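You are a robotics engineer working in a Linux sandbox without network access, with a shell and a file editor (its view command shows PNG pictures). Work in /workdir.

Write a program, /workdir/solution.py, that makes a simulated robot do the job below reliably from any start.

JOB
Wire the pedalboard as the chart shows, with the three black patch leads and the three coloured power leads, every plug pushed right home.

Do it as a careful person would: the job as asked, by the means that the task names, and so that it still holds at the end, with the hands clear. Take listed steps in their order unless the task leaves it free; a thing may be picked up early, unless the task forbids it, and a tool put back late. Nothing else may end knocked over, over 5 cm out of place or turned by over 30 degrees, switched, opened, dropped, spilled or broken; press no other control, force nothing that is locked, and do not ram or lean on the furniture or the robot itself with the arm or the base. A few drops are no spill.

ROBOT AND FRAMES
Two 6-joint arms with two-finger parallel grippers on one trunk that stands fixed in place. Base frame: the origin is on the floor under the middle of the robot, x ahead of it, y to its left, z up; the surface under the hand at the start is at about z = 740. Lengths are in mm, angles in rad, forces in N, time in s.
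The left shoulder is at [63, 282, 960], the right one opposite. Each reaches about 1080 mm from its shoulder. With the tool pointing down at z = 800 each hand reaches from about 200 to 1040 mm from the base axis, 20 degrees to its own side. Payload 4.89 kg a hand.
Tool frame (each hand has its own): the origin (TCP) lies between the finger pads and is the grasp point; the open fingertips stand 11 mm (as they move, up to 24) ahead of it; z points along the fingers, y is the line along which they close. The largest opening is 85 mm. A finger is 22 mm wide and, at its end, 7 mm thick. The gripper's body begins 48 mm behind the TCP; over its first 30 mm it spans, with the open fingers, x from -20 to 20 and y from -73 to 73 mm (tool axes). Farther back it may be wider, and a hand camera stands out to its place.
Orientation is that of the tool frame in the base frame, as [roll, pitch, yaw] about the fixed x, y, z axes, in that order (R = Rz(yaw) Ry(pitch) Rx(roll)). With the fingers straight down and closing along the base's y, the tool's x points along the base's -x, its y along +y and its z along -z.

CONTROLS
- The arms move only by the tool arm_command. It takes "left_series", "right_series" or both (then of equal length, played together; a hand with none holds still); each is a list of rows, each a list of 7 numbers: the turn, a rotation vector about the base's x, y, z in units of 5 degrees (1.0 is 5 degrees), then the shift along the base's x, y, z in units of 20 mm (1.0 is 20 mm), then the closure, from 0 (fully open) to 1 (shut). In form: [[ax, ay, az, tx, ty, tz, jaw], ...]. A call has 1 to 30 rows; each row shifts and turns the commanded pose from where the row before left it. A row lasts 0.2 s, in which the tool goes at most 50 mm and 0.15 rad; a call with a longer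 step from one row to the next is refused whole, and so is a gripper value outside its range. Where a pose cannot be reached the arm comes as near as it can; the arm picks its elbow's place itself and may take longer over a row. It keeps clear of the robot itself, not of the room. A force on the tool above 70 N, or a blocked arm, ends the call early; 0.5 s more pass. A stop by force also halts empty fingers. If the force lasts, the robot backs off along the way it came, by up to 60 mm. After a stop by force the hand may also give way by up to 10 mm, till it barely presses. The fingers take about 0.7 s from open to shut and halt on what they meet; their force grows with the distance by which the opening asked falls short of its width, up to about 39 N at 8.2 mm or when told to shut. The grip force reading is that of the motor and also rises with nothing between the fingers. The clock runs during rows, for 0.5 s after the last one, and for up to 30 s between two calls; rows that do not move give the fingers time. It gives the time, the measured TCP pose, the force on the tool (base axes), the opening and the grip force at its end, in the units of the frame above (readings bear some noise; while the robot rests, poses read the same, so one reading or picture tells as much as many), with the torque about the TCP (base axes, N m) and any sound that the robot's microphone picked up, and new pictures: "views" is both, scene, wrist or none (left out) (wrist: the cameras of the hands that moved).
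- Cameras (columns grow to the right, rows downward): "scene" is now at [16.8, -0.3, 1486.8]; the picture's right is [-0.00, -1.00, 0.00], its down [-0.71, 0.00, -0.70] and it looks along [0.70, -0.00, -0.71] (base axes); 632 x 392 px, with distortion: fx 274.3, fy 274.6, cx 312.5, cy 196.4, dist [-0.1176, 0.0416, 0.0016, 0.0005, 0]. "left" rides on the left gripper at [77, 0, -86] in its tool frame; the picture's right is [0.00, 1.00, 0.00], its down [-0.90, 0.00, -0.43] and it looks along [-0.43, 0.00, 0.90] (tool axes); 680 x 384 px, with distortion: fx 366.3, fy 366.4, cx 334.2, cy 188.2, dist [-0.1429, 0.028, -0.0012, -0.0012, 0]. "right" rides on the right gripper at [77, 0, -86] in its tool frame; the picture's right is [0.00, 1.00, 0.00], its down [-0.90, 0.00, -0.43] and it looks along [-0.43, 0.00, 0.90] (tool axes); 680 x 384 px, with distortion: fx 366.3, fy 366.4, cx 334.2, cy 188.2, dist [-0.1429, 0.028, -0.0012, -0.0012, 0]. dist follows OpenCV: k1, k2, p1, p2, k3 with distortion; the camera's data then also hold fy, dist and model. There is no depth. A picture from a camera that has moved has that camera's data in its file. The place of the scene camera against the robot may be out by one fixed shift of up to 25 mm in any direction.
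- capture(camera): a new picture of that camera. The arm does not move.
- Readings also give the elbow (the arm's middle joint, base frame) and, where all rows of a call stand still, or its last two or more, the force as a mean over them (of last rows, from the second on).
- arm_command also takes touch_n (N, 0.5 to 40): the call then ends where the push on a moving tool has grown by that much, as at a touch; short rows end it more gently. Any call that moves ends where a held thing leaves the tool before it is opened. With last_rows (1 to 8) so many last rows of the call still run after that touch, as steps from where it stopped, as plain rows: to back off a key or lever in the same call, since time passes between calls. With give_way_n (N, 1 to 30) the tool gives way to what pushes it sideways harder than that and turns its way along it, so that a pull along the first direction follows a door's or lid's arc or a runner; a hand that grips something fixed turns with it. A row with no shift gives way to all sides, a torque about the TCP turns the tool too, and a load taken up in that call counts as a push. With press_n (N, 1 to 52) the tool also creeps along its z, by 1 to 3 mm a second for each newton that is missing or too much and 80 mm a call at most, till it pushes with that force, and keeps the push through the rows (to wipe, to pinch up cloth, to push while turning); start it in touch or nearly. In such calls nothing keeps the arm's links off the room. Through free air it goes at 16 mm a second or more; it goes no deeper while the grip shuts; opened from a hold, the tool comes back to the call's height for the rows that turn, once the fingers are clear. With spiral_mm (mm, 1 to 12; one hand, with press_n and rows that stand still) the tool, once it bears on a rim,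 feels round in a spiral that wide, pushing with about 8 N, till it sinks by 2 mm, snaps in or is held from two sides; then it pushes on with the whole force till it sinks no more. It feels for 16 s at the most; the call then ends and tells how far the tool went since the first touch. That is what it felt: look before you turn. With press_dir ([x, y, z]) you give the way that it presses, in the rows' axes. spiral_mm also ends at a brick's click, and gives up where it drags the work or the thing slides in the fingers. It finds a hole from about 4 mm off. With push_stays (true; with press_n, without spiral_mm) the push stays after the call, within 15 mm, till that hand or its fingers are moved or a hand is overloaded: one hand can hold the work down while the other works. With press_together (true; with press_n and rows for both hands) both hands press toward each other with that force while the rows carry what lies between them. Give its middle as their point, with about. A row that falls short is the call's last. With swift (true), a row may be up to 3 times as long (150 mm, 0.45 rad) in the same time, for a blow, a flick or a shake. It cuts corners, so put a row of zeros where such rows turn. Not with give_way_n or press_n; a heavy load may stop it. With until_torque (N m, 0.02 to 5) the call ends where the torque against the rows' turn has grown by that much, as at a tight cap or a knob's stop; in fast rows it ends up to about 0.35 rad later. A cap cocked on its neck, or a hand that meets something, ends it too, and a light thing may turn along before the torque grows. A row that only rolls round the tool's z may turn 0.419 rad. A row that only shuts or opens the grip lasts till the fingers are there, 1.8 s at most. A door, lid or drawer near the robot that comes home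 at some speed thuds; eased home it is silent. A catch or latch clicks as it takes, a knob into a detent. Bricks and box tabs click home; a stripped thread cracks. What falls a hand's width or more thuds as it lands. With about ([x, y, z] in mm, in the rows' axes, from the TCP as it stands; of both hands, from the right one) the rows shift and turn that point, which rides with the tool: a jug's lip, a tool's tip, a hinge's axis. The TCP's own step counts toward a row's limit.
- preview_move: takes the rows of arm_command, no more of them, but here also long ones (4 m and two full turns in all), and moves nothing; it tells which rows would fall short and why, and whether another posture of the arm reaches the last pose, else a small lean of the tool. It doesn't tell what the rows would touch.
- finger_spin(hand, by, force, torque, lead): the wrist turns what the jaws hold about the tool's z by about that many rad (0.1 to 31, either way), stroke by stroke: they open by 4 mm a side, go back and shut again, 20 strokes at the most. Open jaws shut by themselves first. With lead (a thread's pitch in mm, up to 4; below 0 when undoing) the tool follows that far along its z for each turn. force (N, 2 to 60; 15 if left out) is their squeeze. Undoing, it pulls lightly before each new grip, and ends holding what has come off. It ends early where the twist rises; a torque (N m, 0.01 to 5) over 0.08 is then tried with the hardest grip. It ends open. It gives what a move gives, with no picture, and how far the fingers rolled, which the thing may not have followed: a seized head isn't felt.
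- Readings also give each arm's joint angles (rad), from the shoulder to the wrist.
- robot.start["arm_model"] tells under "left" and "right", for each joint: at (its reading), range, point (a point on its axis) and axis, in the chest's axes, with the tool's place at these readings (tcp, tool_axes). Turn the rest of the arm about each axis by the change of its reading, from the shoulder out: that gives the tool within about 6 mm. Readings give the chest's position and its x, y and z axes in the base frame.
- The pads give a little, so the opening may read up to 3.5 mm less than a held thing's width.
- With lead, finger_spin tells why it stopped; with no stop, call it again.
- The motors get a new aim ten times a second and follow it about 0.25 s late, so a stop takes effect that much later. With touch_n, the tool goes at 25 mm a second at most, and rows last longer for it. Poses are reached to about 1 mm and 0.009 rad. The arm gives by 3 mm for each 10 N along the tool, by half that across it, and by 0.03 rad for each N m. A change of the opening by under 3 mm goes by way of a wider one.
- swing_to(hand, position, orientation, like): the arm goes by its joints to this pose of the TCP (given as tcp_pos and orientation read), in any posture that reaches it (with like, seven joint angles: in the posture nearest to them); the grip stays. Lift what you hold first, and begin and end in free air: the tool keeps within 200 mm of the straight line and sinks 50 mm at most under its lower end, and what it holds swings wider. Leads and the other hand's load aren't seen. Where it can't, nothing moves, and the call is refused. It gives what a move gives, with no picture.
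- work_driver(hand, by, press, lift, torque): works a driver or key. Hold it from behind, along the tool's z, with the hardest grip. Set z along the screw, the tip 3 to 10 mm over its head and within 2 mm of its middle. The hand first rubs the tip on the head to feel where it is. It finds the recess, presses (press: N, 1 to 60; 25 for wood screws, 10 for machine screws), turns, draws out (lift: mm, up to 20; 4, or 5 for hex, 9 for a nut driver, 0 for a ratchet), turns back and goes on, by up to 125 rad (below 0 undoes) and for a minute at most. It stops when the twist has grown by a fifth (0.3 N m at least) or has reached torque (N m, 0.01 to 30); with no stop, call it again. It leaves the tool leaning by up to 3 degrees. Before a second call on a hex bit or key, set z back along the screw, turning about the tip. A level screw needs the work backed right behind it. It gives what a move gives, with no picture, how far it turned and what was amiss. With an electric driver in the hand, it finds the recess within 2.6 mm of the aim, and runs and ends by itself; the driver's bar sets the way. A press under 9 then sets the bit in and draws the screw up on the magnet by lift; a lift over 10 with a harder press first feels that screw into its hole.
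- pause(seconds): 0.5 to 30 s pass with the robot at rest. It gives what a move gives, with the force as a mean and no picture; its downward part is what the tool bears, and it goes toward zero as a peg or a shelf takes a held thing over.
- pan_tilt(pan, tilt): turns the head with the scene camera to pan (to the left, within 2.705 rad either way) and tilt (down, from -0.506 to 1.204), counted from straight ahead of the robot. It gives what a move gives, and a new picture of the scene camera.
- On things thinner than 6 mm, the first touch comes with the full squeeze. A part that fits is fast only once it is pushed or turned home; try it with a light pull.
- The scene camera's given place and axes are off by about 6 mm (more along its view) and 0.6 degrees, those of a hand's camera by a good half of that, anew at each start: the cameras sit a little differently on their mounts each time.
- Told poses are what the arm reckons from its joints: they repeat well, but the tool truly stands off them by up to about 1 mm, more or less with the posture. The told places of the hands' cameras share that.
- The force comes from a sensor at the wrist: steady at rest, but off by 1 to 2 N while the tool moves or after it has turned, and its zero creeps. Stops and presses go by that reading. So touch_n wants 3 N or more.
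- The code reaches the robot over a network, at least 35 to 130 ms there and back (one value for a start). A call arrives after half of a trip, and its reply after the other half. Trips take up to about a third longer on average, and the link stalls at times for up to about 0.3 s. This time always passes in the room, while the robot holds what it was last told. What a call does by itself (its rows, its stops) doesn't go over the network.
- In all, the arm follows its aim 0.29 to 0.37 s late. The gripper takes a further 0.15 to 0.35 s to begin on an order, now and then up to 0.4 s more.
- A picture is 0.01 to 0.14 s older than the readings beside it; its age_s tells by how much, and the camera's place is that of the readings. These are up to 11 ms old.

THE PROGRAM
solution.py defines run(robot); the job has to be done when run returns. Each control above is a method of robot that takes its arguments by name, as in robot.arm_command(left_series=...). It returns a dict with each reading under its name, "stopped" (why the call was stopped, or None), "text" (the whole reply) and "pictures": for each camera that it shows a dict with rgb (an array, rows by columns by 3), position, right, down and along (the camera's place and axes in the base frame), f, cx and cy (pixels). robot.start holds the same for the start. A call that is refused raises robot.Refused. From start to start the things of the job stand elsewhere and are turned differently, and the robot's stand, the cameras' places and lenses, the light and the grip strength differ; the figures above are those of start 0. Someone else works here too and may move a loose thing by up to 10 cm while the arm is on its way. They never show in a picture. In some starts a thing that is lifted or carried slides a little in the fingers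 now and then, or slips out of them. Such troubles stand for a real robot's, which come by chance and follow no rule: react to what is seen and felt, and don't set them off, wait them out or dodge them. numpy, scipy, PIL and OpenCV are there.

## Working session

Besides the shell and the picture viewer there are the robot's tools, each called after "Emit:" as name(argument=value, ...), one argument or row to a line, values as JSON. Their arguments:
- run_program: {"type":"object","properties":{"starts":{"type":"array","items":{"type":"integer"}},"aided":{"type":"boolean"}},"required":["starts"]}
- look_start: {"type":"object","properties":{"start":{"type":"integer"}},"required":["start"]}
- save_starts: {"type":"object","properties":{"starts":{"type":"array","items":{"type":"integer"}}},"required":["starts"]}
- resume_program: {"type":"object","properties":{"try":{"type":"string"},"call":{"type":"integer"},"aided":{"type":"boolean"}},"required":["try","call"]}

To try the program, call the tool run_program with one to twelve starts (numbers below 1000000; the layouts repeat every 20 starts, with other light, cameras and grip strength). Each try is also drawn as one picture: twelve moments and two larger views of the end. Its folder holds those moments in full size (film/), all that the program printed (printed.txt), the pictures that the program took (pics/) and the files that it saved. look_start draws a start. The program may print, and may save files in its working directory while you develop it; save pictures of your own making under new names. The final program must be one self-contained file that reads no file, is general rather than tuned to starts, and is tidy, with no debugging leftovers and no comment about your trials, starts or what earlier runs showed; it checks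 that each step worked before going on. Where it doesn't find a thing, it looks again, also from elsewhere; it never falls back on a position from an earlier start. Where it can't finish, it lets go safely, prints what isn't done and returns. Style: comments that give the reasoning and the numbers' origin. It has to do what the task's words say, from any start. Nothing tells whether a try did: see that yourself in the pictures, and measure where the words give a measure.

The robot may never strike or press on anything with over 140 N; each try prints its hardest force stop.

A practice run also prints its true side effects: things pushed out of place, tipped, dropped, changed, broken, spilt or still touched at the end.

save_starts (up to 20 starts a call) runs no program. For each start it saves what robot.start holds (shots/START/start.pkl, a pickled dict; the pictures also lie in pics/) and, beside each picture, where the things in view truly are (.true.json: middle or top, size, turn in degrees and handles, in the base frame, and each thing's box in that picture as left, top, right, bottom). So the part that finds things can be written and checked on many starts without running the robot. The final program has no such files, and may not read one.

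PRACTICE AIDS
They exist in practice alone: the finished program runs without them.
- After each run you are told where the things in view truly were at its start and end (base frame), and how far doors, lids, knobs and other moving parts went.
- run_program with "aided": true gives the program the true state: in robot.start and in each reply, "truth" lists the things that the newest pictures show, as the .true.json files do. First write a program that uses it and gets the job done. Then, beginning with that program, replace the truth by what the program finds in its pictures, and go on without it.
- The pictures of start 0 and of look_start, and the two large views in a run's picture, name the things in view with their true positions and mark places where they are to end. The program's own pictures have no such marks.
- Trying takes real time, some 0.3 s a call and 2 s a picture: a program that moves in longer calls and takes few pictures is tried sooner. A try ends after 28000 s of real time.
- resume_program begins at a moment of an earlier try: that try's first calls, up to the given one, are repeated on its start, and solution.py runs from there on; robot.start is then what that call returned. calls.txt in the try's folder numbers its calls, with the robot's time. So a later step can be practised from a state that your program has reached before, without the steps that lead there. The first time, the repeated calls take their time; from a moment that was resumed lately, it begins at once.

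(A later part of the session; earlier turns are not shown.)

Emit:
run_program(
  starts=[40,43,45,46,47,48,52,53,56,57,58,59],
)

```text
start 40: the program ran to its end; ended at 734 s after 306 calls; force stops 0; side effects: none; picture: runs/017_start40/film.png
truly, at the start (base frame, mm): black patch lead middle [737.0, 255.0, 744.0]; patch plug middle [830.0, 273.0, 746.0], turned -90.0 degrees; patch plug middle [830.0, 239.0, 746.0], turned -89.0 degrees; black patch lead middle [735.0, 335.0, 744.0]; patch plug middle [829.0, 343.0, 746.0], turned -96.0 degrees; patch plug middle [826.0, 309.0, 746.0], turned -95.0 degrees; black patch lead middle [841.0, 367.0, 744.0]; patch plug middle [932.0, 383.0, 746.0], turned -86.0 degrees; patch plug middle [934.0, 350.0, 746.0], turned -85.0 degrees; green power lead middle [664.0, -316.0, 743.0]; green power plug middle [750.0, -292.0, 745.0], turned -85.0 degrees; green power plug middle [753.0, -325.0, 745.0], turned -85.0 degrees; blue power lead middle [851.0, -383.0, 742.0]; blue power plug middle [966.0, -352.0, 745.0], turned -83.0 degrees; blue power plug middle [970.0, -386.0, 745.0], turned -83.0 degrees; orange power lead middle [780.0, -434.0, 742.0]
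truly, at the end (base frame, mm): black patch lead middle [687.0, 111.0, 771.0]; patch plug middle [773.0, 81.0, 783.0], turned -94.0 degrees; patch plug middle [775.0, 126.0, 783.0], turned -93.0 degrees; black patch lead middle [671.0, -103.0, 771.0]; patch plug middle [763.0, -84.0, 783.0], turned -93.0 degrees; patch plug middle [761.0, -130.0, 783.0], turned -93.0 degrees; black patch lead middle [677.0, 9.0, 773.0]; patch plug middle [769.0, 21.0, 783.0], turned -93.0 degrees; patch plug middle [767.0, -24.0, 783.0], turned -93.0 degrees; green power lead middle [680.0, -102.0, 775.0]; green power plug middle [754.0, -162.0, 783.0], turned -93.0 degrees; green power plug middle [760.0, -53.0, 783.0], turned -93.0 degrees; blue power lead middle [678.0, -64.0, 776.0]; blue power plug middle [752.0, -192.0, 783.0], turned -94.0 degrees; blue power plug middle [766.0, 51.0, 783.0], turned -93.0 degrees; orange power lead middle [672.0, -27.0, 776.0]
All twelve plugs are home.

start 43: the program ran to its end; ended at 731 s after 310 calls; force stops 0; side effects: none; picture: runs/017_start43/film.png
truly, at the start (base frame, mm): black patch lead middle [665.0, 350.0, 744.0]; patch plug middle [753.0, 315.0, 746.0], turned -122.0 degrees; patch plug middle [735.0, 286.0, 746.0], turned -122.0 degrees; black patch lead middle [845.0, 416.0, 744.0]; patch plug middle [938.0, 404.0, 746.0], turned -108.0 degrees; patch plug middle [928.0, 372.0, 746.0], turned -108.0 degrees; black patch lead middle [818.0, 538.0, 744.0]; patch plug middle [907.0, 506.0, 746.0], turned -120.0 degrees; patch plug middle [890.0, 477.0, 746.0], turned -120.0 degrees; green power lead middle [668.0, -230.0, 744.0]; green power plug middle [762.0, -244.0, 745.0], turned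 -110.0 degrees; green power plug middle [731.0, -292.0, 745.0], turned -115.0 degrees; blue power lead middle [743.0, -253.0, 742.0]; blue power plug middle [870.0, -279.0, 745.0], turned -110.0 degrees; blue power plug middle [836.0, -303.0, 745.0], turned -93.0 degrees; orange power lead middle [857.0, -467.0, 742.0]
truly, at the end (base frame, mm): black patch lead middle [709.0, -59.0, 771.0]; patch plug middle [801.0, -39.0, 783.0], turned -93.0 degrees; patch plug middle [799.0, -86.0, 783.0], turned -93.0 degrees; black patch lead middle [713.0, 46.0, 777.0]; patch plug middle [806.0, 66.0, 783.0], turned -93.0 degrees; patch plug middle [804.0, 21.0, 783.0], turned -93.0 degrees; black patch lead middle [719.0, 151.0, 773.0]; patch plug middle [812.0, 171.0, 783.0], turned -93.0 degrees; patch plug middle [809.0, 126.0, 783.0], turned -93.0 degrees; green power lead middle [711.0, -62.0, 772.0]; green power plug middle [798.0, -9.0, 783.0], turned -93.0 degrees; green power plug middle [792.0, -118.0, 783.0], turned -93.0 degrees; blue power lead middle [700.0, -21.0, 763.0]; blue power plug middle [803.0, 96.0, 783.0], turned -93.0 degrees; blue power plug middle [791.0, -148.0, 783.0], turned -93.0 degrees; orange power lead middle [709.0, 19.0, 773.0]
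ECHO 9V: something keeps the fingers from closing round the plug
All twelve plugs are home.

start 45: the program ran to its end; ended at 1237 s after 504 calls; force stops 0; side effects: none; picture: runs/017_start45/film.png
truly, at the start (base frame, mm): black patch lead middle [514.0, 174.0, 744.0]; patch plug middle [599.0, 215.0, 746.0], turned -74.0 degrees; patch plug middle [608.0, 182.0, 746.0], turned -74.0 degrees; black patch lead middle [705.0, 337.0, 744.0]; patch plug middle [799.0, 336.0, 746.0], turned -101.0 degrees; patch plug middle [793.0, 302.0, 746.0], turned -101.0 degrees; black patch lead middle [573.0, 373.0, 744.0]; patch plug middle [658.0, 412.0, 746.0], turned -76.0 degrees; patch plug middle [667.0, 379.0, 746.0], turned -76.0 degrees; green power lead middle [563.0, -290.0, 743.0]; green power plug middle [652.0, -304.0, 745.0], turned -110.0 degrees; green power plug middle [640.0, -336.0, 745.0], turned -110.0 degrees; blue power lead middle [711.0, -375.0, 742.0]; blue power plug middle [828.0, -351.0, 745.0], turned -87.0 degrees; blue power plug middle [830.0, -385.0, 745.0], turned -87.0 degrees; orange power lead middle [760.0, -427.0, 742.0]
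truly, at the end (base frame, mm): black patch lead middle [590.0, -127.0, 769.0]; patch plug middle [676.0, -152.0, 783.0], turned -89.0 degrees; patch plug middle [675.0, -105.0, 783.0], turned -89.0 degrees; black patch lead middle [581.0, 80.0, 773.0]; patch plug middle [673.0, 105.0, 783.0], turned -89.0 degrees; patch plug middle [673.0, 60.0, 783.0], turned -89.0 degrees; black patch lead middle [582.0, -26.0, 775.0]; patch plug middle [674.0, 0.0, 783.0], turned -89.0 degrees; patch plug middle [675.0, -45.0, 783.0], turned -89.0 degrees; green power lead middle [595.0, -132.0, 773.0]; green power plug middle [671.0, -184.0, 783.0], turned -89.0 degrees; green power plug middle [670.0, -76.0, 783.0], turned -88.0 degrees; blue power lead middle [664.0, 12.0, 749.0]; blue power plug middle [583.0, -116.0, 745.0], turned 141.0 degrees; blue power plug middle [668.0, 30.0, 783.0], turned -89.0 degrees; orange power lead middle [565.0, -58.0, 766.0]
POWER CHORUS: the plug isn't where it was seen
POWER CHORUS: the plug isn't where it was seen
POWER CHORUS: something keeps the fingers from closing round the plug
POWER CHORUS: no part of the blue lead is within reach
POWER CHORUS: the plug isn't where it was seen
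POWER CHORUS: the plug isn't where it was seen
POWER CHORUS: no part of the blue lead is within reach
POWER CHORUS: the plug isn't where it was seen
POWER CHORUS: the plug isn't where it was seen
POWER CHORUS: no part of the blue lead is within reach
POWER CHORUS: the plug isn't where it was seen
POWER CHORUS: the plug isn't where it was seen
POWER CHORUS: no part of the blue lead is within reach
POWER CHORUS: something keeps the fingers from closing round the plug
POWER CHORUS: the plug isn't where it was seen
POWER CHORUS: the plug isn't where it was seen
POWER CHORUS: the plug isn't where it was seen
POWER CHORUS: the plug isn't where it was seen
POWER CHORUS: the plug isn't where it was seen
POWER CHORUS: the plug isn't where it was seen
POWER CHORUS: the plug isn't where it was seen
POWER CHORUS: the plug isn't where it was seen
POWER CHORUS: the plug isn't where it was seen
POWER CHORUS: no part of the blue lead is within reach
POWER CHORUS: no part of the blue lead is within reach
POWER CHORUS: the plug isn't where it was seen
POWER CHORUS: no part of the blue lead is within reach
POWER CHORUS: the plug isn't where it was seen
POWER CHORUS: the plug isn't where it was seen
POWER CHORUS: the plug isn't where it was seen
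POWER CHORUS: no part of the blue lead is within reach
POWER CHORUS: the plug isn't where it was seen
POWER CHORUS: no part of the blue lead is within reach
POWER CHORUS: the plug isn't where it was seen
POWER CHORUS: the plug isn't where it was seen
POWER CHORUS: the plug isn't where it was seen
Not done: POWER CHORUS

start 46: the program ran to its end; ended at 811 s after 349 calls; force stops 0; side effects: none; picture: runs/017_start46/film.png
truly, at the start (base frame, mm): black patch lead middle [653.0, 360.0, 744.0]; patch plug middle [746.0, 378.0, 746.0], turned -89.0 degrees; patch plug middle [746.0, 344.0, 746.0], turned -89.0 degrees; black patch lead middle [734.0, 456.0, 744.0]; patch plug middle [828.0, 451.0, 746.0], turned -104.0 degrees; patch plug middle [820.0, 417.0, 746.0], turned -104.0 degrees; black patch lead middle [685.0, 509.0, 744.0]; patch plug middle [770.0, 549.0, 746.0], turned -75.0 degrees; patch plug middle [779.0, 516.0, 746.0], turned -75.0 degrees; green power lead middle [691.0, -263.0, 742.0]; green power plug middle [759.0, -204.0, 745.0], turned -60.0 degrees; green power plug middle [776.0, -234.0, 745.0], turned -60.0 degrees; blue power lead middle [780.0, -245.0, 746.0]; blue power plug middle [897.0, -266.0, 745.0], turned -108.0 degrees; orange power lead middle [630.0, -392.0, 742.0]; orange power plug middle [779.0, -399.0, 745.0], turned -99.0 degrees
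truly, at the end (base frame, mm): black patch lead middle [606.0, -4.0, 773.0]; patch plug middle [692.0, -34.0, 783.0], turned -93.0 degrees; patch plug middle [694.0, 13.0, 783.0], turned -92.0 degrees; black patch lead middle [605.0, 98.0, 775.0]; patch plug middle [698.0, 118.0, 783.0], turned -92.0 degrees; patch plug middle [696.0, 73.0, 783.0], turned -92.0 degrees; black patch lead middle [610.0, 203.0, 773.0]; patch plug middle [703.0, 223.0, 783.0], turned -92.0 degrees; patch plug middle [701.0, 178.0, 783.0], turned -92.0 degrees; green power lead middle [664.0, -26.0, 781.0]; green power plug middle [685.0, -66.0, 783.0], turned -92.0 degrees; green power plug middle [690.0, 43.0, 783.0], turned -93.0 degrees; blue power lead middle [590.0, 30.0, 762.0]; blue power plug middle [694.0, 148.0, 783.0], turned -92.0 degrees; blue power plug middle [684.0, -96.0, 783.0], turned -93.0 degrees; orange power lead middle [584.0, 67.0, 765.0]
POWER ECHO: something keeps the fingers from closing round the plug
POWER ECHO: the fingers shut on nothing
POWER ECHO: the fingers shut on nothing
POWER ECHO: the fingers shut on nothing
POWER ECHO: the fingers shut on nothing
FUZZ 9V: something keeps the fingers from closing round the plug
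All twelve plugs are home.

start 47: the program ran to its end; ended at 896 s after 367 calls; force stops 0; side effects: none; picture: runs/017_start47/film.png
truly, at the start (base frame, mm): black patch lead middle [720.0, 312.0, 744.0]; patch plug middle [813.0, 327.0, 746.0], turned -91.0 degrees; patch plug middle [812.0, 293.0, 746.0], turned -91.0 degrees; black patch lead middle [842.0, 431.0, 747.0]; patch plug middle [928.0, 394.0, 747.0], turned -125.0 degrees; patch plug middle [912.0, 367.0, 747.0], turned -122.0 degrees; black patch lead middle [868.0, 443.0, 745.0]; patch plug middle [960.0, 469.0, 746.0], turned -63.0 degrees; green power lead middle [683.0, -287.0, 743.0]; blue power lead middle [840.0, -353.0, 742.0]; blue power plug middle [927.0, -271.0, 745.0], turned -55.0 degrees; blue power plug middle [946.0, -298.0, 745.0], turned -55.0 degrees; orange power lead middle [895.0, -306.0, 743.0]; orange power plug middle [1034.0, -298.0, 745.0], turned -93.0 degrees; burnt valve middle [490.0, -660.0, 796.0], turned -65.0 degrees; valve stand middle [490.0, -660.0, 752.0], turned -90.0 degrees
truly, at the end (base frame, mm): black patch lead middle [693.0, -48.0, 774.0]; patch plug middle [776.0, -80.0, 783.0], turned -97.0 degrees; patch plug middle [782.0, -33.0, 783.0], turned -96.0 degrees; black patch lead middle [700.0, 57.0, 773.0]; patch plug middle [794.0, 71.0, 783.0], turned -97.0 degrees; patch plug middle [788.0, 27.0, 783.0], turned -96.0 degrees; black patch lead middle [711.0, 163.0, 777.0]; patch plug middle [805.0, 176.0, 783.0], turned -97.0 degrees; patch plug middle [800.0, 131.0, 783.0], turned -96.0 degrees; green power lead middle [702.0, -49.0, 765.0]; green power plug middle [768.0, -111.0, 783.0], turned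 -97.0 degrees; green power plug middle [780.0, -3.0, 783.0], turned -96.0 degrees; blue power lead middle [707.0, -29.0, 773.0]; blue power plug middle [764.0, -141.0, 783.0], turned -96.0 degrees; blue power plug middle [792.0, 102.0, 783.0], turned -96.0 degrees; orange power lead middle [682.0, 40.0, 756.0]
All twelve plugs are home.

start 48: the program ran to its end; ended at 678 s after 294 calls; force stops 0; side effects: none; picture: runs/017_start48/film.png
truly, at the start (base frame, mm): black patch lead middle [608.0, 318.0, 744.0]; patch plug middle [700.0, 332.0, 746.0], turned -91.0 degrees; patch plug middle [700.0, 299.0, 746.0], turned -91.0 degrees; black patch lead middle [510.0, 380.0, 744.0]; patch plug middle [604.0, 390.0, 746.0], turned -94.0 degrees; patch plug middle [601.0, 356.0, 746.0], turned -94.0 degrees; black patch lead middle [695.0, 367.0, 744.0]; patch plug middle [768.0, 422.0, 746.0], turned -57.0 degrees; patch plug middle [787.0, 394.0, 746.0], turned -56.0 degrees; green power lead middle [565.0, -264.0, 743.0]; green power plug middle [655.0, -263.0, 745.0], turned -100.0 degrees; green power plug middle [648.0, -297.0, 745.0], turned -100.0 degrees; blue power lead middle [606.0, -363.0, 742.0]; blue power plug middle [720.0, -325.0, 745.0], turned -80.0 degrees; blue power plug middle [726.0, -359.0, 745.0], turned -80.0 degrees; orange power lead middle [798.0, -251.0, 743.0]
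truly, at the end (base frame, mm): black patch lead middle [554.0, 160.0, 770.0]; patch plug middle [636.0, 121.0, 783.0], turned -99.0 degrees; patch plug middle [642.0, 166.0, 783.0], turned -98.0 degrees; black patch lead middle [521.0, -49.0, 770.0]; patch plug middle [603.0, -88.0, 783.0], turned -99.0 degrees; patch plug middle [610.0, -42.0, 783.0], turned -98.0 degrees; black patch lead middle [534.0, 61.0, 772.0]; patch plug middle [626.0, 62.0, 783.0], turned -99.0 degrees; patch plug middle [619.0, 18.0, 783.0], turned -99.0 degrees; green power lead middle [520.0, -52.0, 766.0]; green power plug middle [610.0, -11.0, 783.0], turned -99.0 degrees; green power plug middle [593.0, -119.0, 783.0], turned -99.0 degrees; blue power lead middle [522.0, -15.0, 778.0]; blue power plug middle [588.0, -149.0, 783.0], turned -99.0 degrees; blue power plug middle [626.0, 92.0, 783.0], turned -98.0 degrees; orange power lead middle [513.0, 34.0, 759.0]
All twelve plugs are home.

start 52: the program ran to its end; ended at 717 s after 312 calls; force stops 0; side effects: none; picture: runs/017_start52/film.png
truly, at the start (base frame, mm): black patch lead middle [632.0, 258.0, 744.0]; patch plug middle [726.0, 269.0, 746.0], turned -94.0 degrees; patch plug middle [724.0, 235.0, 746.0], turned -94.0 degrees; black patch lead middle [828.0, 377.0, 744.0]; patch plug middle [913.0, 337.0, 746.0], turned -125.0 degrees; patch plug middle [894.0, 309.0, 746.0], turned -125.0 degrees; black patch lead middle [658.0, 435.0, 744.0]; patch plug middle [751.0, 451.0, 746.0], turned -91.0 degrees; patch plug middle [750.0, 417.0, 746.0], turned -91.0 degrees; green power lead middle [667.0, -340.0, 743.0]; green power plug middle [753.0, -312.0, 745.0], turned -83.0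 degrees; green power plug middle [757.0, -346.0, 745.0], turned -83.0 degrees; blue power lead middle [752.0, -387.0, 742.0]; blue power plug middle [844.0, -311.0, 745.0], turned -59.0 degrees; blue power plug middle [862.0, -340.0, 745.0], turned -59.0 degrees; orange power lead middle [937.0, -393.0, 742.0]
truly, at the end (base frame, mm): black patch lead middle [667.0, -116.0, 773.0]; patch plug middle [752.0, -147.0, 783.0], turned -94.0 degrees; patch plug middle [755.0, -100.0, 783.0], turned -93.0 degrees; black patch lead middle [668.0, -14.0, 774.0]; patch plug middle [761.0, 4.0, 783.0], turned -94.0 degrees; patch plug middle [758.0, -40.0, 783.0], turned -93.0 degrees; black patch lead middle [674.0, 91.0, 774.0]; patch plug middle [767.0, 109.0, 783.0], turned -94.0 degrees; patch plug middle [764.0, 64.0, 783.0], turned -93.0 degrees; green power lead middle [666.0, -120.0, 765.0]; green power plug middle [751.0, -70.0, 783.0], turned -93.0 degrees; green power plug middle [745.0, -179.0, 783.0], turned -93.0 degrees; blue power lead middle [656.0, -88.0, 785.0]; blue power plug middle [743.0, -209.0, 783.0], turned -93.0 degrees; blue power plug middle [757.0, 35.0, 783.0], turned -93.0 degrees; orange power lead middle [651.0, -52.0, 764.0]
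ECHO 9V: something keeps the fingers from closing round the plug
All twelve plugs are home.

start 53: the program ran to its end; ended at 690 s after 293 calls; force stops 0; side effects: none; picture: runs/017_start53/film.png
truly, at the start (base frame, mm): black patch lead middle [496.0, 298.0, 744.0]; patch plug middle [586.0, 326.0, 746.0], turned -83.0 degrees; patch plug middle [590.0, 292.0, 746.0], turned -83.0 degrees; black patch lead middle [612.0, 365.0, 744.0]; patch plug middle [701.0, 336.0, 746.0], turned -119.0 degrees; patch plug middle [685.0, 306.0, 746.0], turned -119.0 degrees; black patch lead middle [608.0, 524.0, 744.0]; patch plug middle [701.0, 509.0, 746.0], turned -109.0 degrees; patch plug middle [690.0, 477.0, 746.0], turned -109.0 degrees; green power lead middle [671.0, -296.0, 742.0]; green power plug middle [745.0, -262.0, 745.0], turned -60.0 degrees; green power plug middle [762.0, -291.0, 745.0], turned -60.0 degrees; blue power lead middle [516.0, -357.0, 742.0]; blue power plug middle [630.0, -321.0, 745.0], turned -81.0 degrees; blue power plug middle [635.0, -355.0, 745.0], turned -81.0 degrees; orange power lead middle [634.0, -402.0, 742.0]
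truly, at the end (base frame, mm): black patch lead middle [456.0, -56.0, 770.0]; patch plug middle [543.0, -82.0, 783.0], turned -91.0 degrees; patch plug middle [543.0, -35.0, 783.0], turned -90.0 degrees; black patch lead middle [457.0, 50.0, 771.0]; patch plug middle [543.0, 25.0, 783.0], turned -91.0 degrees; patch plug middle [543.0, 70.0, 783.0], turned -90.0 degrees; black patch lead middle [452.0, 151.0, 774.0]; patch plug middle [544.0, 175.0, 783.0], turned -90.0 degrees; patch plug middle [544.0, 130.0, 783.0], turned -90.0 degrees; green power lead middle [456.0, -49.0, 771.0]; green power plug middle [538.0, -5.0, 783.0], turned -90.0 degrees; green power plug middle [537.0, -114.0, 783.0], turned -91.0 degrees; blue power lead middle [441.0, -24.0, 766.0]; blue power plug middle [538.0, 100.0, 783.0], turned -90.0 degrees; blue power plug middle [537.0, -144.0, 783.0], turned -91.0 degrees; orange power lead middle [450.0, 17.0, 777.0]
All twelve plugs are home.

start 56: the program ran to its end; ended at 737 s after 318 calls; force stops 0; side effects: none; picture: runs/017_start56/film.png
truly, at the start (base frame, mm): black patch lead middle [635.0, 266.0, 744.0]; patch plug middle [728.0, 277.0, 746.0], turned -93.0 degrees; patch plug middle [726.0, 244.0, 746.0], turned -93.0 degrees; black patch lead middle [535.0, 291.0, 747.0]; patch plug middle [613.0, 335.0, 747.0], turned 128.0 degrees; patch plug middle [625.0, 304.0, 748.0], turned 92.0 degrees; black patch lead middle [590.0, 404.0, 744.0]; patch plug middle [676.0, 446.0, 746.0], turned -73.0 degrees; patch plug middle [682.0, 414.0, 746.0], turned -73.0 degrees; green power lead middle [769.0, -299.0, 743.0]; green power plug middle [858.0, -308.0, 745.0], turned -107.0 degrees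; green power plug middle [848.0, -341.0, 745.0], turned -106.0 degrees; blue power lead middle [604.0, -353.0, 743.0]; blue power plug middle [720.0, -321.0, 745.0], turned -81.0 degrees; blue power plug middle [723.0, -365.0, 745.0], turned -95.0 degrees; orange power lead middle [770.0, -374.0, 742.0]
truly, at the end (base frame, mm): black patch lead middle [567.0, -119.0, 770.0]; patch plug middle [655.0, -141.0, 783.0], turned -88.0 degrees; patch plug middle [653.0, -95.0, 783.0], turned -87.0 degrees; black patch lead middle [552.0, 88.0, 782.0]; patch plug middle [645.0, 70.0, 783.0], turned 93.0 degrees; patch plug middle [643.0, 115.0, 783.0], turned 92.0 degrees; black patch lead middle [557.0, -18.0, 776.0]; patch plug middle [648.0, 10.0, 783.0], turned -88.0 degrees; patch plug middle [650.0, -35.0, 783.0], turned -88.0 degrees; green power lead middle [568.0, -119.0, 764.0]; green power plug middle [646.0, -65.0, 783.0], turned -87.0 degrees; green power plug middle [651.0, -174.0, 783.0], turned -87.0 degrees; blue power lead middle [565.0, -85.0, 774.0]; blue power plug middle [652.0, -204.0, 783.0], turned -88.0 degrees; blue power plug middle [641.0, 40.0, 783.0], turned -87.0 degrees; orange power lead middle [547.0, -48.0, 761.0]
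CHORUS 9V: something keeps the fingers from closing round the plug
CHORUS 9V: something keeps the fingers from closing round the plug
All twelve plugs are home.

start 57: the program ran to its end; ended at 655 s after 294 calls; force stops 0; side effects: none; picture: runs/017_start57/film.png
truly, at the start (base frame, mm): black patch lead middle [627.0, 262.0, 744.0]; patch plug middle [719.0, 280.0, 746.0], turned -90.0 degrees; patch plug middle [719.0, 246.0, 746.0], turned -90.0 degrees; black patch lead middle [624.0, 330.0, 744.0]; patch plug middle [717.0, 346.0, 746.0], turned -91.0 degrees; patch plug middle [717.0, 312.0, 746.0], turned -91.0 degrees; black patch lead middle [587.0, 393.0, 744.0]; patch plug middle [666.0, 445.0, 746.0], turned -67.0 degrees; patch plug middle [679.0, 414.0, 746.0], turned -67.0 degrees; green power lead middle [605.0, -300.0, 743.0]; green power plug middle [695.0, -298.0, 745.0], turned -99.0 degrees; green power plug middle [689.0, -331.0, 745.0], turned -99.0 degrees; blue power lead middle [680.0, -355.0, 743.0]; blue power plug middle [795.0, -317.0, 745.0], turned -99.0 degrees; blue power plug middle [789.0, -351.0, 745.0], turned -99.0 degrees; orange power lead middle [794.0, -402.0, 742.0]
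truly, at the end (base frame, mm): black patch lead middle [579.0, -117.0, 772.0]; patch plug middle [668.0, -136.0, 783.0], turned -86.0 degrees; patch plug middle [665.0, -89.0, 783.0], turned -85.0 degrees; black patch lead middle [567.0, -16.0, 773.0]; patch plug middle [656.0, 15.0, 783.0], turned -86.0 degrees; patch plug middle [660.0, -29.0, 783.0], turned -85.0 degrees; black patch lead middle [559.0, 88.0, 772.0]; patch plug middle [648.0, 120.0, 783.0], turned -86.0 degrees; patch plug middle [651.0, 75.0, 783.0], turned -85.0 degrees; green power lead middle [579.0, -120.0, 766.0]; green power plug middle [657.0, -60.0, 783.0], turned -85.0 degrees; green power plug middle [666.0, -168.0, 783.0], turned -85.0 degrees; blue power lead middle [564.0, -91.0, 767.0]; blue power plug middle [649.0, 45.0, 783.0], turned -85.0 degrees; blue power plug middle [668.0, -198.0, 783.0], turned -86.0 degrees; orange power lead middle [553.0, -44.0, 780.0]
ECHO 9V: something keeps the fingers from closing round the plug
All twelve plugs are home.

start 58: the program ran to its end; ended at 682 s after 291 calls; force stops 0; side effects: none; picture: runs/017_start58/film.png
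truly, at the start (base frame, mm): black patch lead middle [528.0, 262.0, 744.0]; patch plug middle [622.0, 265.0, 746.0], turned -99.0 degrees; patch plug middle [617.0, 232.0, 746.0], turned -99.0 degrees; black patch lead middle [630.0, 322.0, 744.0]; patch plug middle [724.0, 323.0, 746.0], turned -100.0 degrees; patch plug middle [718.0, 289.0, 746.0], turned -100.0 degrees; black patch lead middle [630.0, 438.0, 744.0]; patch plug middle [723.0, 425.0, 746.0], turned -108.0 degrees; patch plug middle [713.0, 393.0, 746.0], turned -108.0 degrees; green power lead middle [725.0, -311.0, 743.0]; green power plug middle [809.0, -281.0, 745.0], turned -82.0 degrees; green power plug middle [814.0, -315.0, 745.0], turned -82.0 degrees; blue power lead middle [597.0, -382.0, 742.0]; blue power plug middle [710.0, -344.0, 745.0], turned -80.0 degrees; blue power plug middle [716.0, -377.0, 745.0], turned -80.0 degrees; orange power lead middle [757.0, -473.0, 742.0]
truly, at the end (base frame, mm): black patch lead middle [515.0, -140.0, 770.0]; patch plug middle [604.0, -157.0, 783.0], turned -84.0 degrees; patch plug middle [599.0, -111.0, 783.0], turned -83.0 degrees; black patch lead middle [503.0, -36.0, 773.0]; patch plug middle [593.0, -51.0, 783.0], turned -84.0 degrees; patch plug middle [588.0, -6.0, 783.0], turned -83.0 degrees; black patch lead middle [488.0, 64.0, 773.0]; patch plug middle [577.0, 98.0, 783.0], turned -84.0 degrees; patch plug middle [582.0, 53.0, 783.0], turned -84.0 degrees; green power lead middle [516.0, -145.0, 765.0]; green power plug middle [591.0, -82.0, 783.0], turned -84.0 degrees; green power plug middle [602.0, -190.0, 783.0], turned -84.0 degrees; blue power lead middle [496.0, -109.0, 762.0]; blue power plug middle [580.0,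 23.0, 783.0], turned -84.0 degrees; blue power plug middle [606.0, -220.0, 783.0], turned -84.0 degrees; orange power lead middle [490.0, -72.0, 775.0]
All twelve plugs are home.

start 59: the program ran to its end; ended at 571 s after 259 calls; force stops 0; side effects: none; picture: runs/017_start59/film.png
truly, at the start (base frame, mm): black patch lead middle [532.0, 303.0, 744.0]; patch plug middle [621.0, 274.0, 746.0], turned -118.0 degrees; patch plug middle [605.0, 244.0, 746.0], turned -118.0 degrees; black patch lead middle [606.0, 361.0, 744.0]; patch plug middle [697.0, 387.0, 746.0], turned -85.0 degrees; patch plug middle [700.0, 353.0, 746.0], turned -85.0 degrees; black patch lead middle [689.0, 476.0, 744.0]; patch plug middle [783.0, 472.0, 746.0], turned -102.0 degrees; patch plug middle [776.0, 439.0, 746.0], turned -102.0 degrees; green power lead middle [575.0, -253.0, 745.0]; green power plug middle [623.0, -180.0, 745.0], turned -49.0 degrees; green power plug middle [659.0, -210.0, 745.0], turned -56.0 degrees; blue power lead middle [592.0, -297.0, 742.0]; blue power plug middle [710.0, -319.0, 745.0], turned -105.0 degrees; blue power plug middle [698.0, -350.0, 745.0], turned -109.0 degrees; orange power lead middle [667.0, -487.0, 742.0]
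truly, at the end (base frame, mm): black patch lead middle [607.0, -62.0, 773.0]; patch plug middle [699.0, -36.0, 783.0], turned -89.0 degrees; patch plug middle [699.0, -83.0, 783.0], turned -89.0 degrees; black patch lead middle [605.0, 44.0, 775.0]; patch plug middle [697.0, 69.0, 783.0], turned -89.0 degrees; patch plug middle [698.0, 24.0, 783.0], turned -89.0 degrees; black patch lead middle [604.0, 148.0, 773.0]; patch plug middle [695.0, 174.0, 783.0], turned -89.0 degrees; patch plug middle [696.0, 129.0, 783.0], turned -89.0 degrees; green power lead middle [609.0, -63.0, 774.0]; green power plug middle [693.0, -6.0, 783.0], turned -89.0 degrees; green power plug middle [694.0, -115.0, 783.0], turned -89.0 degrees; blue power lead middle [596.0, -26.0, 762.0]; blue power plug middle [691.0, 99.0, 783.0], turned -89.0 degrees; blue power plug middle [695.0, -145.0, 783.0], turned -89.0 degrees; orange power lead middle [591.0, 14.0, 781.0]
All twelve plugs are home.
```

```bash
cd /workdir && ls && wc -l src/*.py && cat src/a_head.py src/b_geom.py
```

```text
__pycache__
dev
pics
runs
shots
solution.py
src
src_v1
src_v2
start0
v
   64 src/a_head.py
  168 src/b_geom.py
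  114 src/c_board.py
  251 src/d_table.py
  144 src/e_hand.py
   99 src/f_plug.py
  570 src/g_job.py
   15 src/z_run.py
 1425 total
"""Wire the pedalboard: three black patch leads and three coloured power leads.

The board is found with the head camera. Each hand camera is then calibrated on the row of
sockets. Plug after plug is found on the table, gripped from above, led low over the table to
its socket and pushed in level. Lengths are in mm, angles in rad, forces in N.
"""
from contextlib import suppress
from dataclasses import dataclass

import cv2
import numpy as np
from scipy import ndimage
from scipy.optimize import least_squares, minimize
from scipy.spatial.transform import Rotation

DEG = np.pi / 180
UP = np.array([0.0, 0.0, 1.0])
TABLE_Z = 740.0                 # from the brief; the fingertips feel for the exact height

# The board's frame: origin on the table under the middle of the socket faces, x into the
# board, y to the left. Its measures were taken from hand-camera pictures, to about 0.2 mm.
SOCKET_HEIGHT = 43.0
SOCKET_Y = {
    "FUZZ IN": 205, "FUZZ 9V": 175, "FUZZ OUT": 145,
    "CHORUS IN": 100, "CHORUS 9V": 70, "CHORUS OUT": 40,
    "ECHO IN": -5, "ECHO 9V": -35, "ECHO OUT": -65,
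    "RETURN": -112, "POWER ECHO": -144, "POWER CHORUS": -174, "POWER FUZZ": -204,
}
PEDAL_Y = {"orange": 175, "blue": 70, "green": -35}
PEDAL_HALF_WIDTH, PEDAL_DEPTH, PEDAL_FOOT, PEDAL_TOP, KNOB_TOP = 45, 112, 23, 65, 85
BOARD_FRONT, BOARD_BACK, BOARD_HALF_WIDTH = -4, 124, 235

# OpenCV hue (0 to 180) of each colour's paint and plastic, and how far a colour cast moves it.
HUES = {"orange": (10, 10), "green": (60, 24), "blue": (105, 14)}


@dataclass(frozen=True)
class Kind:
    """A kind of lead. Its plugs are a metal pin, a body and a black sleeve, in that order."""
    colour: str
    cable: float                # length from sleeve to sleeve
    pin: float = 10.0
    body: float = 24.0
    radius: float = 5.0
    grip: float = 15.5          # behind the body's front: keeps the 22 mm fingers off the pedal
    drag: float = 5.5           # the force at which it slides in, as read at the wrist


SLEEVE = 10.0
PATCH = Kind("black", 230, pin=30.0, body=34.0, radius=6.5, grip=17.5, drag=10.5)
GREEN, BLUE, ORANGE = Kind("green", 274), Kind("blue", 394), Kind("orange", 514)

# The chart: "Black patch leads: OUT to the next IN, the last to RETURN. Power leads go by
# colour." Each lead goes to its farther socket first, so that its other plug trails onto bare
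# table; the short loops are laid before the long ones that pass over them.
WIRING = [
    (PATCH, "RETURN", "ECHO OUT"), (PATCH, "ECHO IN", "CHORUS OUT"),
    (PATCH, "CHORUS IN", "FUZZ OUT"), (GREEN, "ECHO 9V", "POWER ECHO"),
    (BLUE, "CHORUS 9V", "POWER CHORUS"), (ORANGE, "FUZZ 9V", "POWER FUZZ"),
]


class Setback(Exception):
    """A step didn't work; it is tried again after a fresh look."""


# ---------------------------------------------------------------- geometry

def turn(vector):
    return Rotation.from_rotvec(vector).as_matrix()


def heading(yaw):
    return np.array([np.cos(yaw), np.sin(yaw), 0.0])


def wrapped(angle):
    return (angle + np.pi) % (2 * np.pi) - np.pi


def pose_of(position, yaw, lean=0.0, toward=None):
    """A tool pose as [x, y, z, yaw, tilt about x, tilt about y].

    The fingers point down and close across the heading yaw, with the camera behind them; lean
    then swings their tips to the heading toward (else yaw). yaw isn't wrapped, so that a move
    between two poses turns the wrist the way that is meant.
    """
    tilt = lean * np.cross(heading(yaw if toward is None else toward), UP)
    return np.array([*position, yaw, *tilt[:2]])


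def axes_of(pose):
    return turn([*pose[4:], 0.0]) @ turn(pose[3] * UP) @ np.diag([-1.0, 1.0, -1.0])


def tilt_of(pose):
    """How far the fingers are from pointing straight down, in degrees."""
    return np.linalg.norm(pose[4:]) / DEG


def shifted(pose, shift):
    return pose + np.r_[shift, 0.0, 0.0, 0.0]


def grid(*axes):
    return np.stack(np.meshgrid(*axes, indexing="ij"), -1)


def box(xs, ys, zs):
    return grid(xs, ys, zs).reshape(-1, 3).astype(float)


@dataclass
class Frame:
    """A level frame: an origin and the heading of its x axis."""
    origin: np.ndarray
    yaw: float

    def world(self, points):
        return np.asarray(points, float) @ turn(self.yaw * UP).T + self.origin

    def local(self, points):
        return (np.asarray(points, float) - self.origin) @ turn(self.yaw * UP)

    def moved(self, ahead, left, yaw=0.0):
        return Frame(self.world([ahead, left, 0.0]), self.yaw + yaw)


def socket_at(board, name):
    return board.world([0.0, SOCKET_Y[name], SOCKET_HEIGHT])


# ---------------------------------------------------------------- pictures

class View:
    """A picture with its camera.

    mount corrects the told camera by a shift and a turn in its own axes; fingers lists the
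    corners of boxes round the hand's parts that are in the picture.
    """

    def __init__(self, picture, mount=np.zeros(6), fingers=()):
        self.picture, self.fingers = picture, list(fingers)
        self.rgb = np.asarray(picture["rgb"])
        told = np.array([picture["right"], picture["down"], picture["along"]])
        self.position = picture["position"] + mount[:3] @ told
        self.axes = turn(mount[3:]) @ told

    def project(self, points):
        lens = self.picture
        k1, k2, p1, p2, k3 = lens["dist"]
        seen = (points - self.position) @ self.axes.T
        depth = np.maximum(seen[..., 2], 1.0)
        x, y = np.clip(seen[..., 0] / depth, -3, 3), np.clip(seen[..., 1] / depth, -3, 3)
        r2 = x * x + y * y
        radial = np.maximum(1 + r2 * (k1 + r2 * (k2 + r2 * k3)), 0.7)   # never folds back
        u = x * radial + 2 * p1 * x * y + p2 * (r2 + 2 * x * x)
        v = y * radial + p1 * (r2 + 2 * y * y) + 2 * p2 * x * y
        return np.stack([u * lens["f"] + lens["cx"], v * lens["fy"] + lens["cy"]], -1)

    def cast(self, pixels, point, normal):
        """Where the rays of these pixels meet the plane through point."""
        lens = self.picture
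        matrix = np.array([[lens["f"], 0, lens["cx"]], [0, lens["fy"], lens["cy"]], [0, 0, 1]])
        flat = cv2.undistortPoints(np.array(pixels, float).reshape(-1, 1, 2), matrix,
                                   np.array(lens["dist"], float)).reshape(-1, 2)
        rays = np.column_stack([flat, np.ones(len(flat))]) @ self.axes
        return self.position + rays * ((point - self.position) @ normal / (rays @ normal))[:, None]

    def sample(self, image, points):
        """image, laid out like the picture, read at a 2-D array of points; 0 outside it."""
        pixels = self.project(points).astype(np.float32)
        return cv2.remap(image.astype(np.float32), pixels, None, cv2.INTER_LINEAR)

    def unhidden(self, boxes):
        """1 in the pixels that show neither the fingers nor any of these boxes, else 0."""
        mask = np.ones(self.rgb.shape[:2], np.uint8)
        for corners in self.fingers + boxes:
            cv2.fillConvexPoly(mask, cv2.convexHull(self.project(corners).astype(np.int32)), 0)
        return mask


def ramp(value, zero, one):
    return np.clip((value - zero) / (one - zero), 0.0, 1.0)


def blurred(image, sigma):
    return cv2.GaussianBlur(np.asarray(image, np.float32), (0, 0), sigma)


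def depth_in(mask):
    """How far each cell is from the nearest one outside the mask."""
    return cv2.distanceTransform(mask.astype(np.uint8), cv2.DIST_L2, 5)


def colour_maps(rgb, faintest=0.2):
    """How surely each pixel has each colour, from 0 to 1; faintest is a saturation."""
    hue, saturation, _ = cv2.split(cv2.cvtColor(rgb.astype(np.float32), cv2.COLOR_RGB2HSV))
    # Dark pixels have a hue by noise alone, so the chroma must be a fair part of the mean grey.
    chroma = np.ptp(rgb, axis=2) / np.median(rgb)
    vivid = ramp(saturation / faintest, 1, 2) * ramp(chroma / faintest, 0.5, 1.25)
    return {name: vivid * ramp(abs((hue / 2 - middle + 90) % 180 - 90), spread + 4, spread)
            for name, (middle, spread) in HUES.items()}


def balanced(rgb):
    """The picture without its colour cast: most of it shows grey things."""
    smooth = blurred(rgb, 0.7) + 1
    cast = np.median((smooth / smooth.mean(2, keepdims=True)).reshape(-1, 3), axis=0)
    return smooth / cast


def peak(scores):
    """The best inner cell of a map: its value, and its (row, column) refined by parabolas."""
    inner = scores[1:-1, 1:-1]
    row, column = np.add(np.unravel_index(np.argmax(inner), inner.shape), 1)
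    best = scores[row, column]

    def vertex(before, after):
        return np.clip(0.5 * (before - after) / min(before + after - 2 * best, -1e-9), -1, 1)

    return best, np.array([row + vertex(scores[row - 1, column], scores[row + 1, column]),
                           column + vertex(scores[row, column - 1], scores[row, column + 1])])


def climb(score, steps):
    """Maximise score from zero on, with first steps of these sizes. Gives (argument, value)."""
    steps = np.asarray(steps, float)
    simplex = np.vstack([np.zeros(len(steps)), np.eye(len(steps))])
    result = minimize(lambda x: -score(x * steps), simplex[0], method="Nelder-Mead",
                      options={"initial_simplex": simplex, "xatol": 0.02, "fatol": 1e-4})
    return result.x * steps, -result.fun
```

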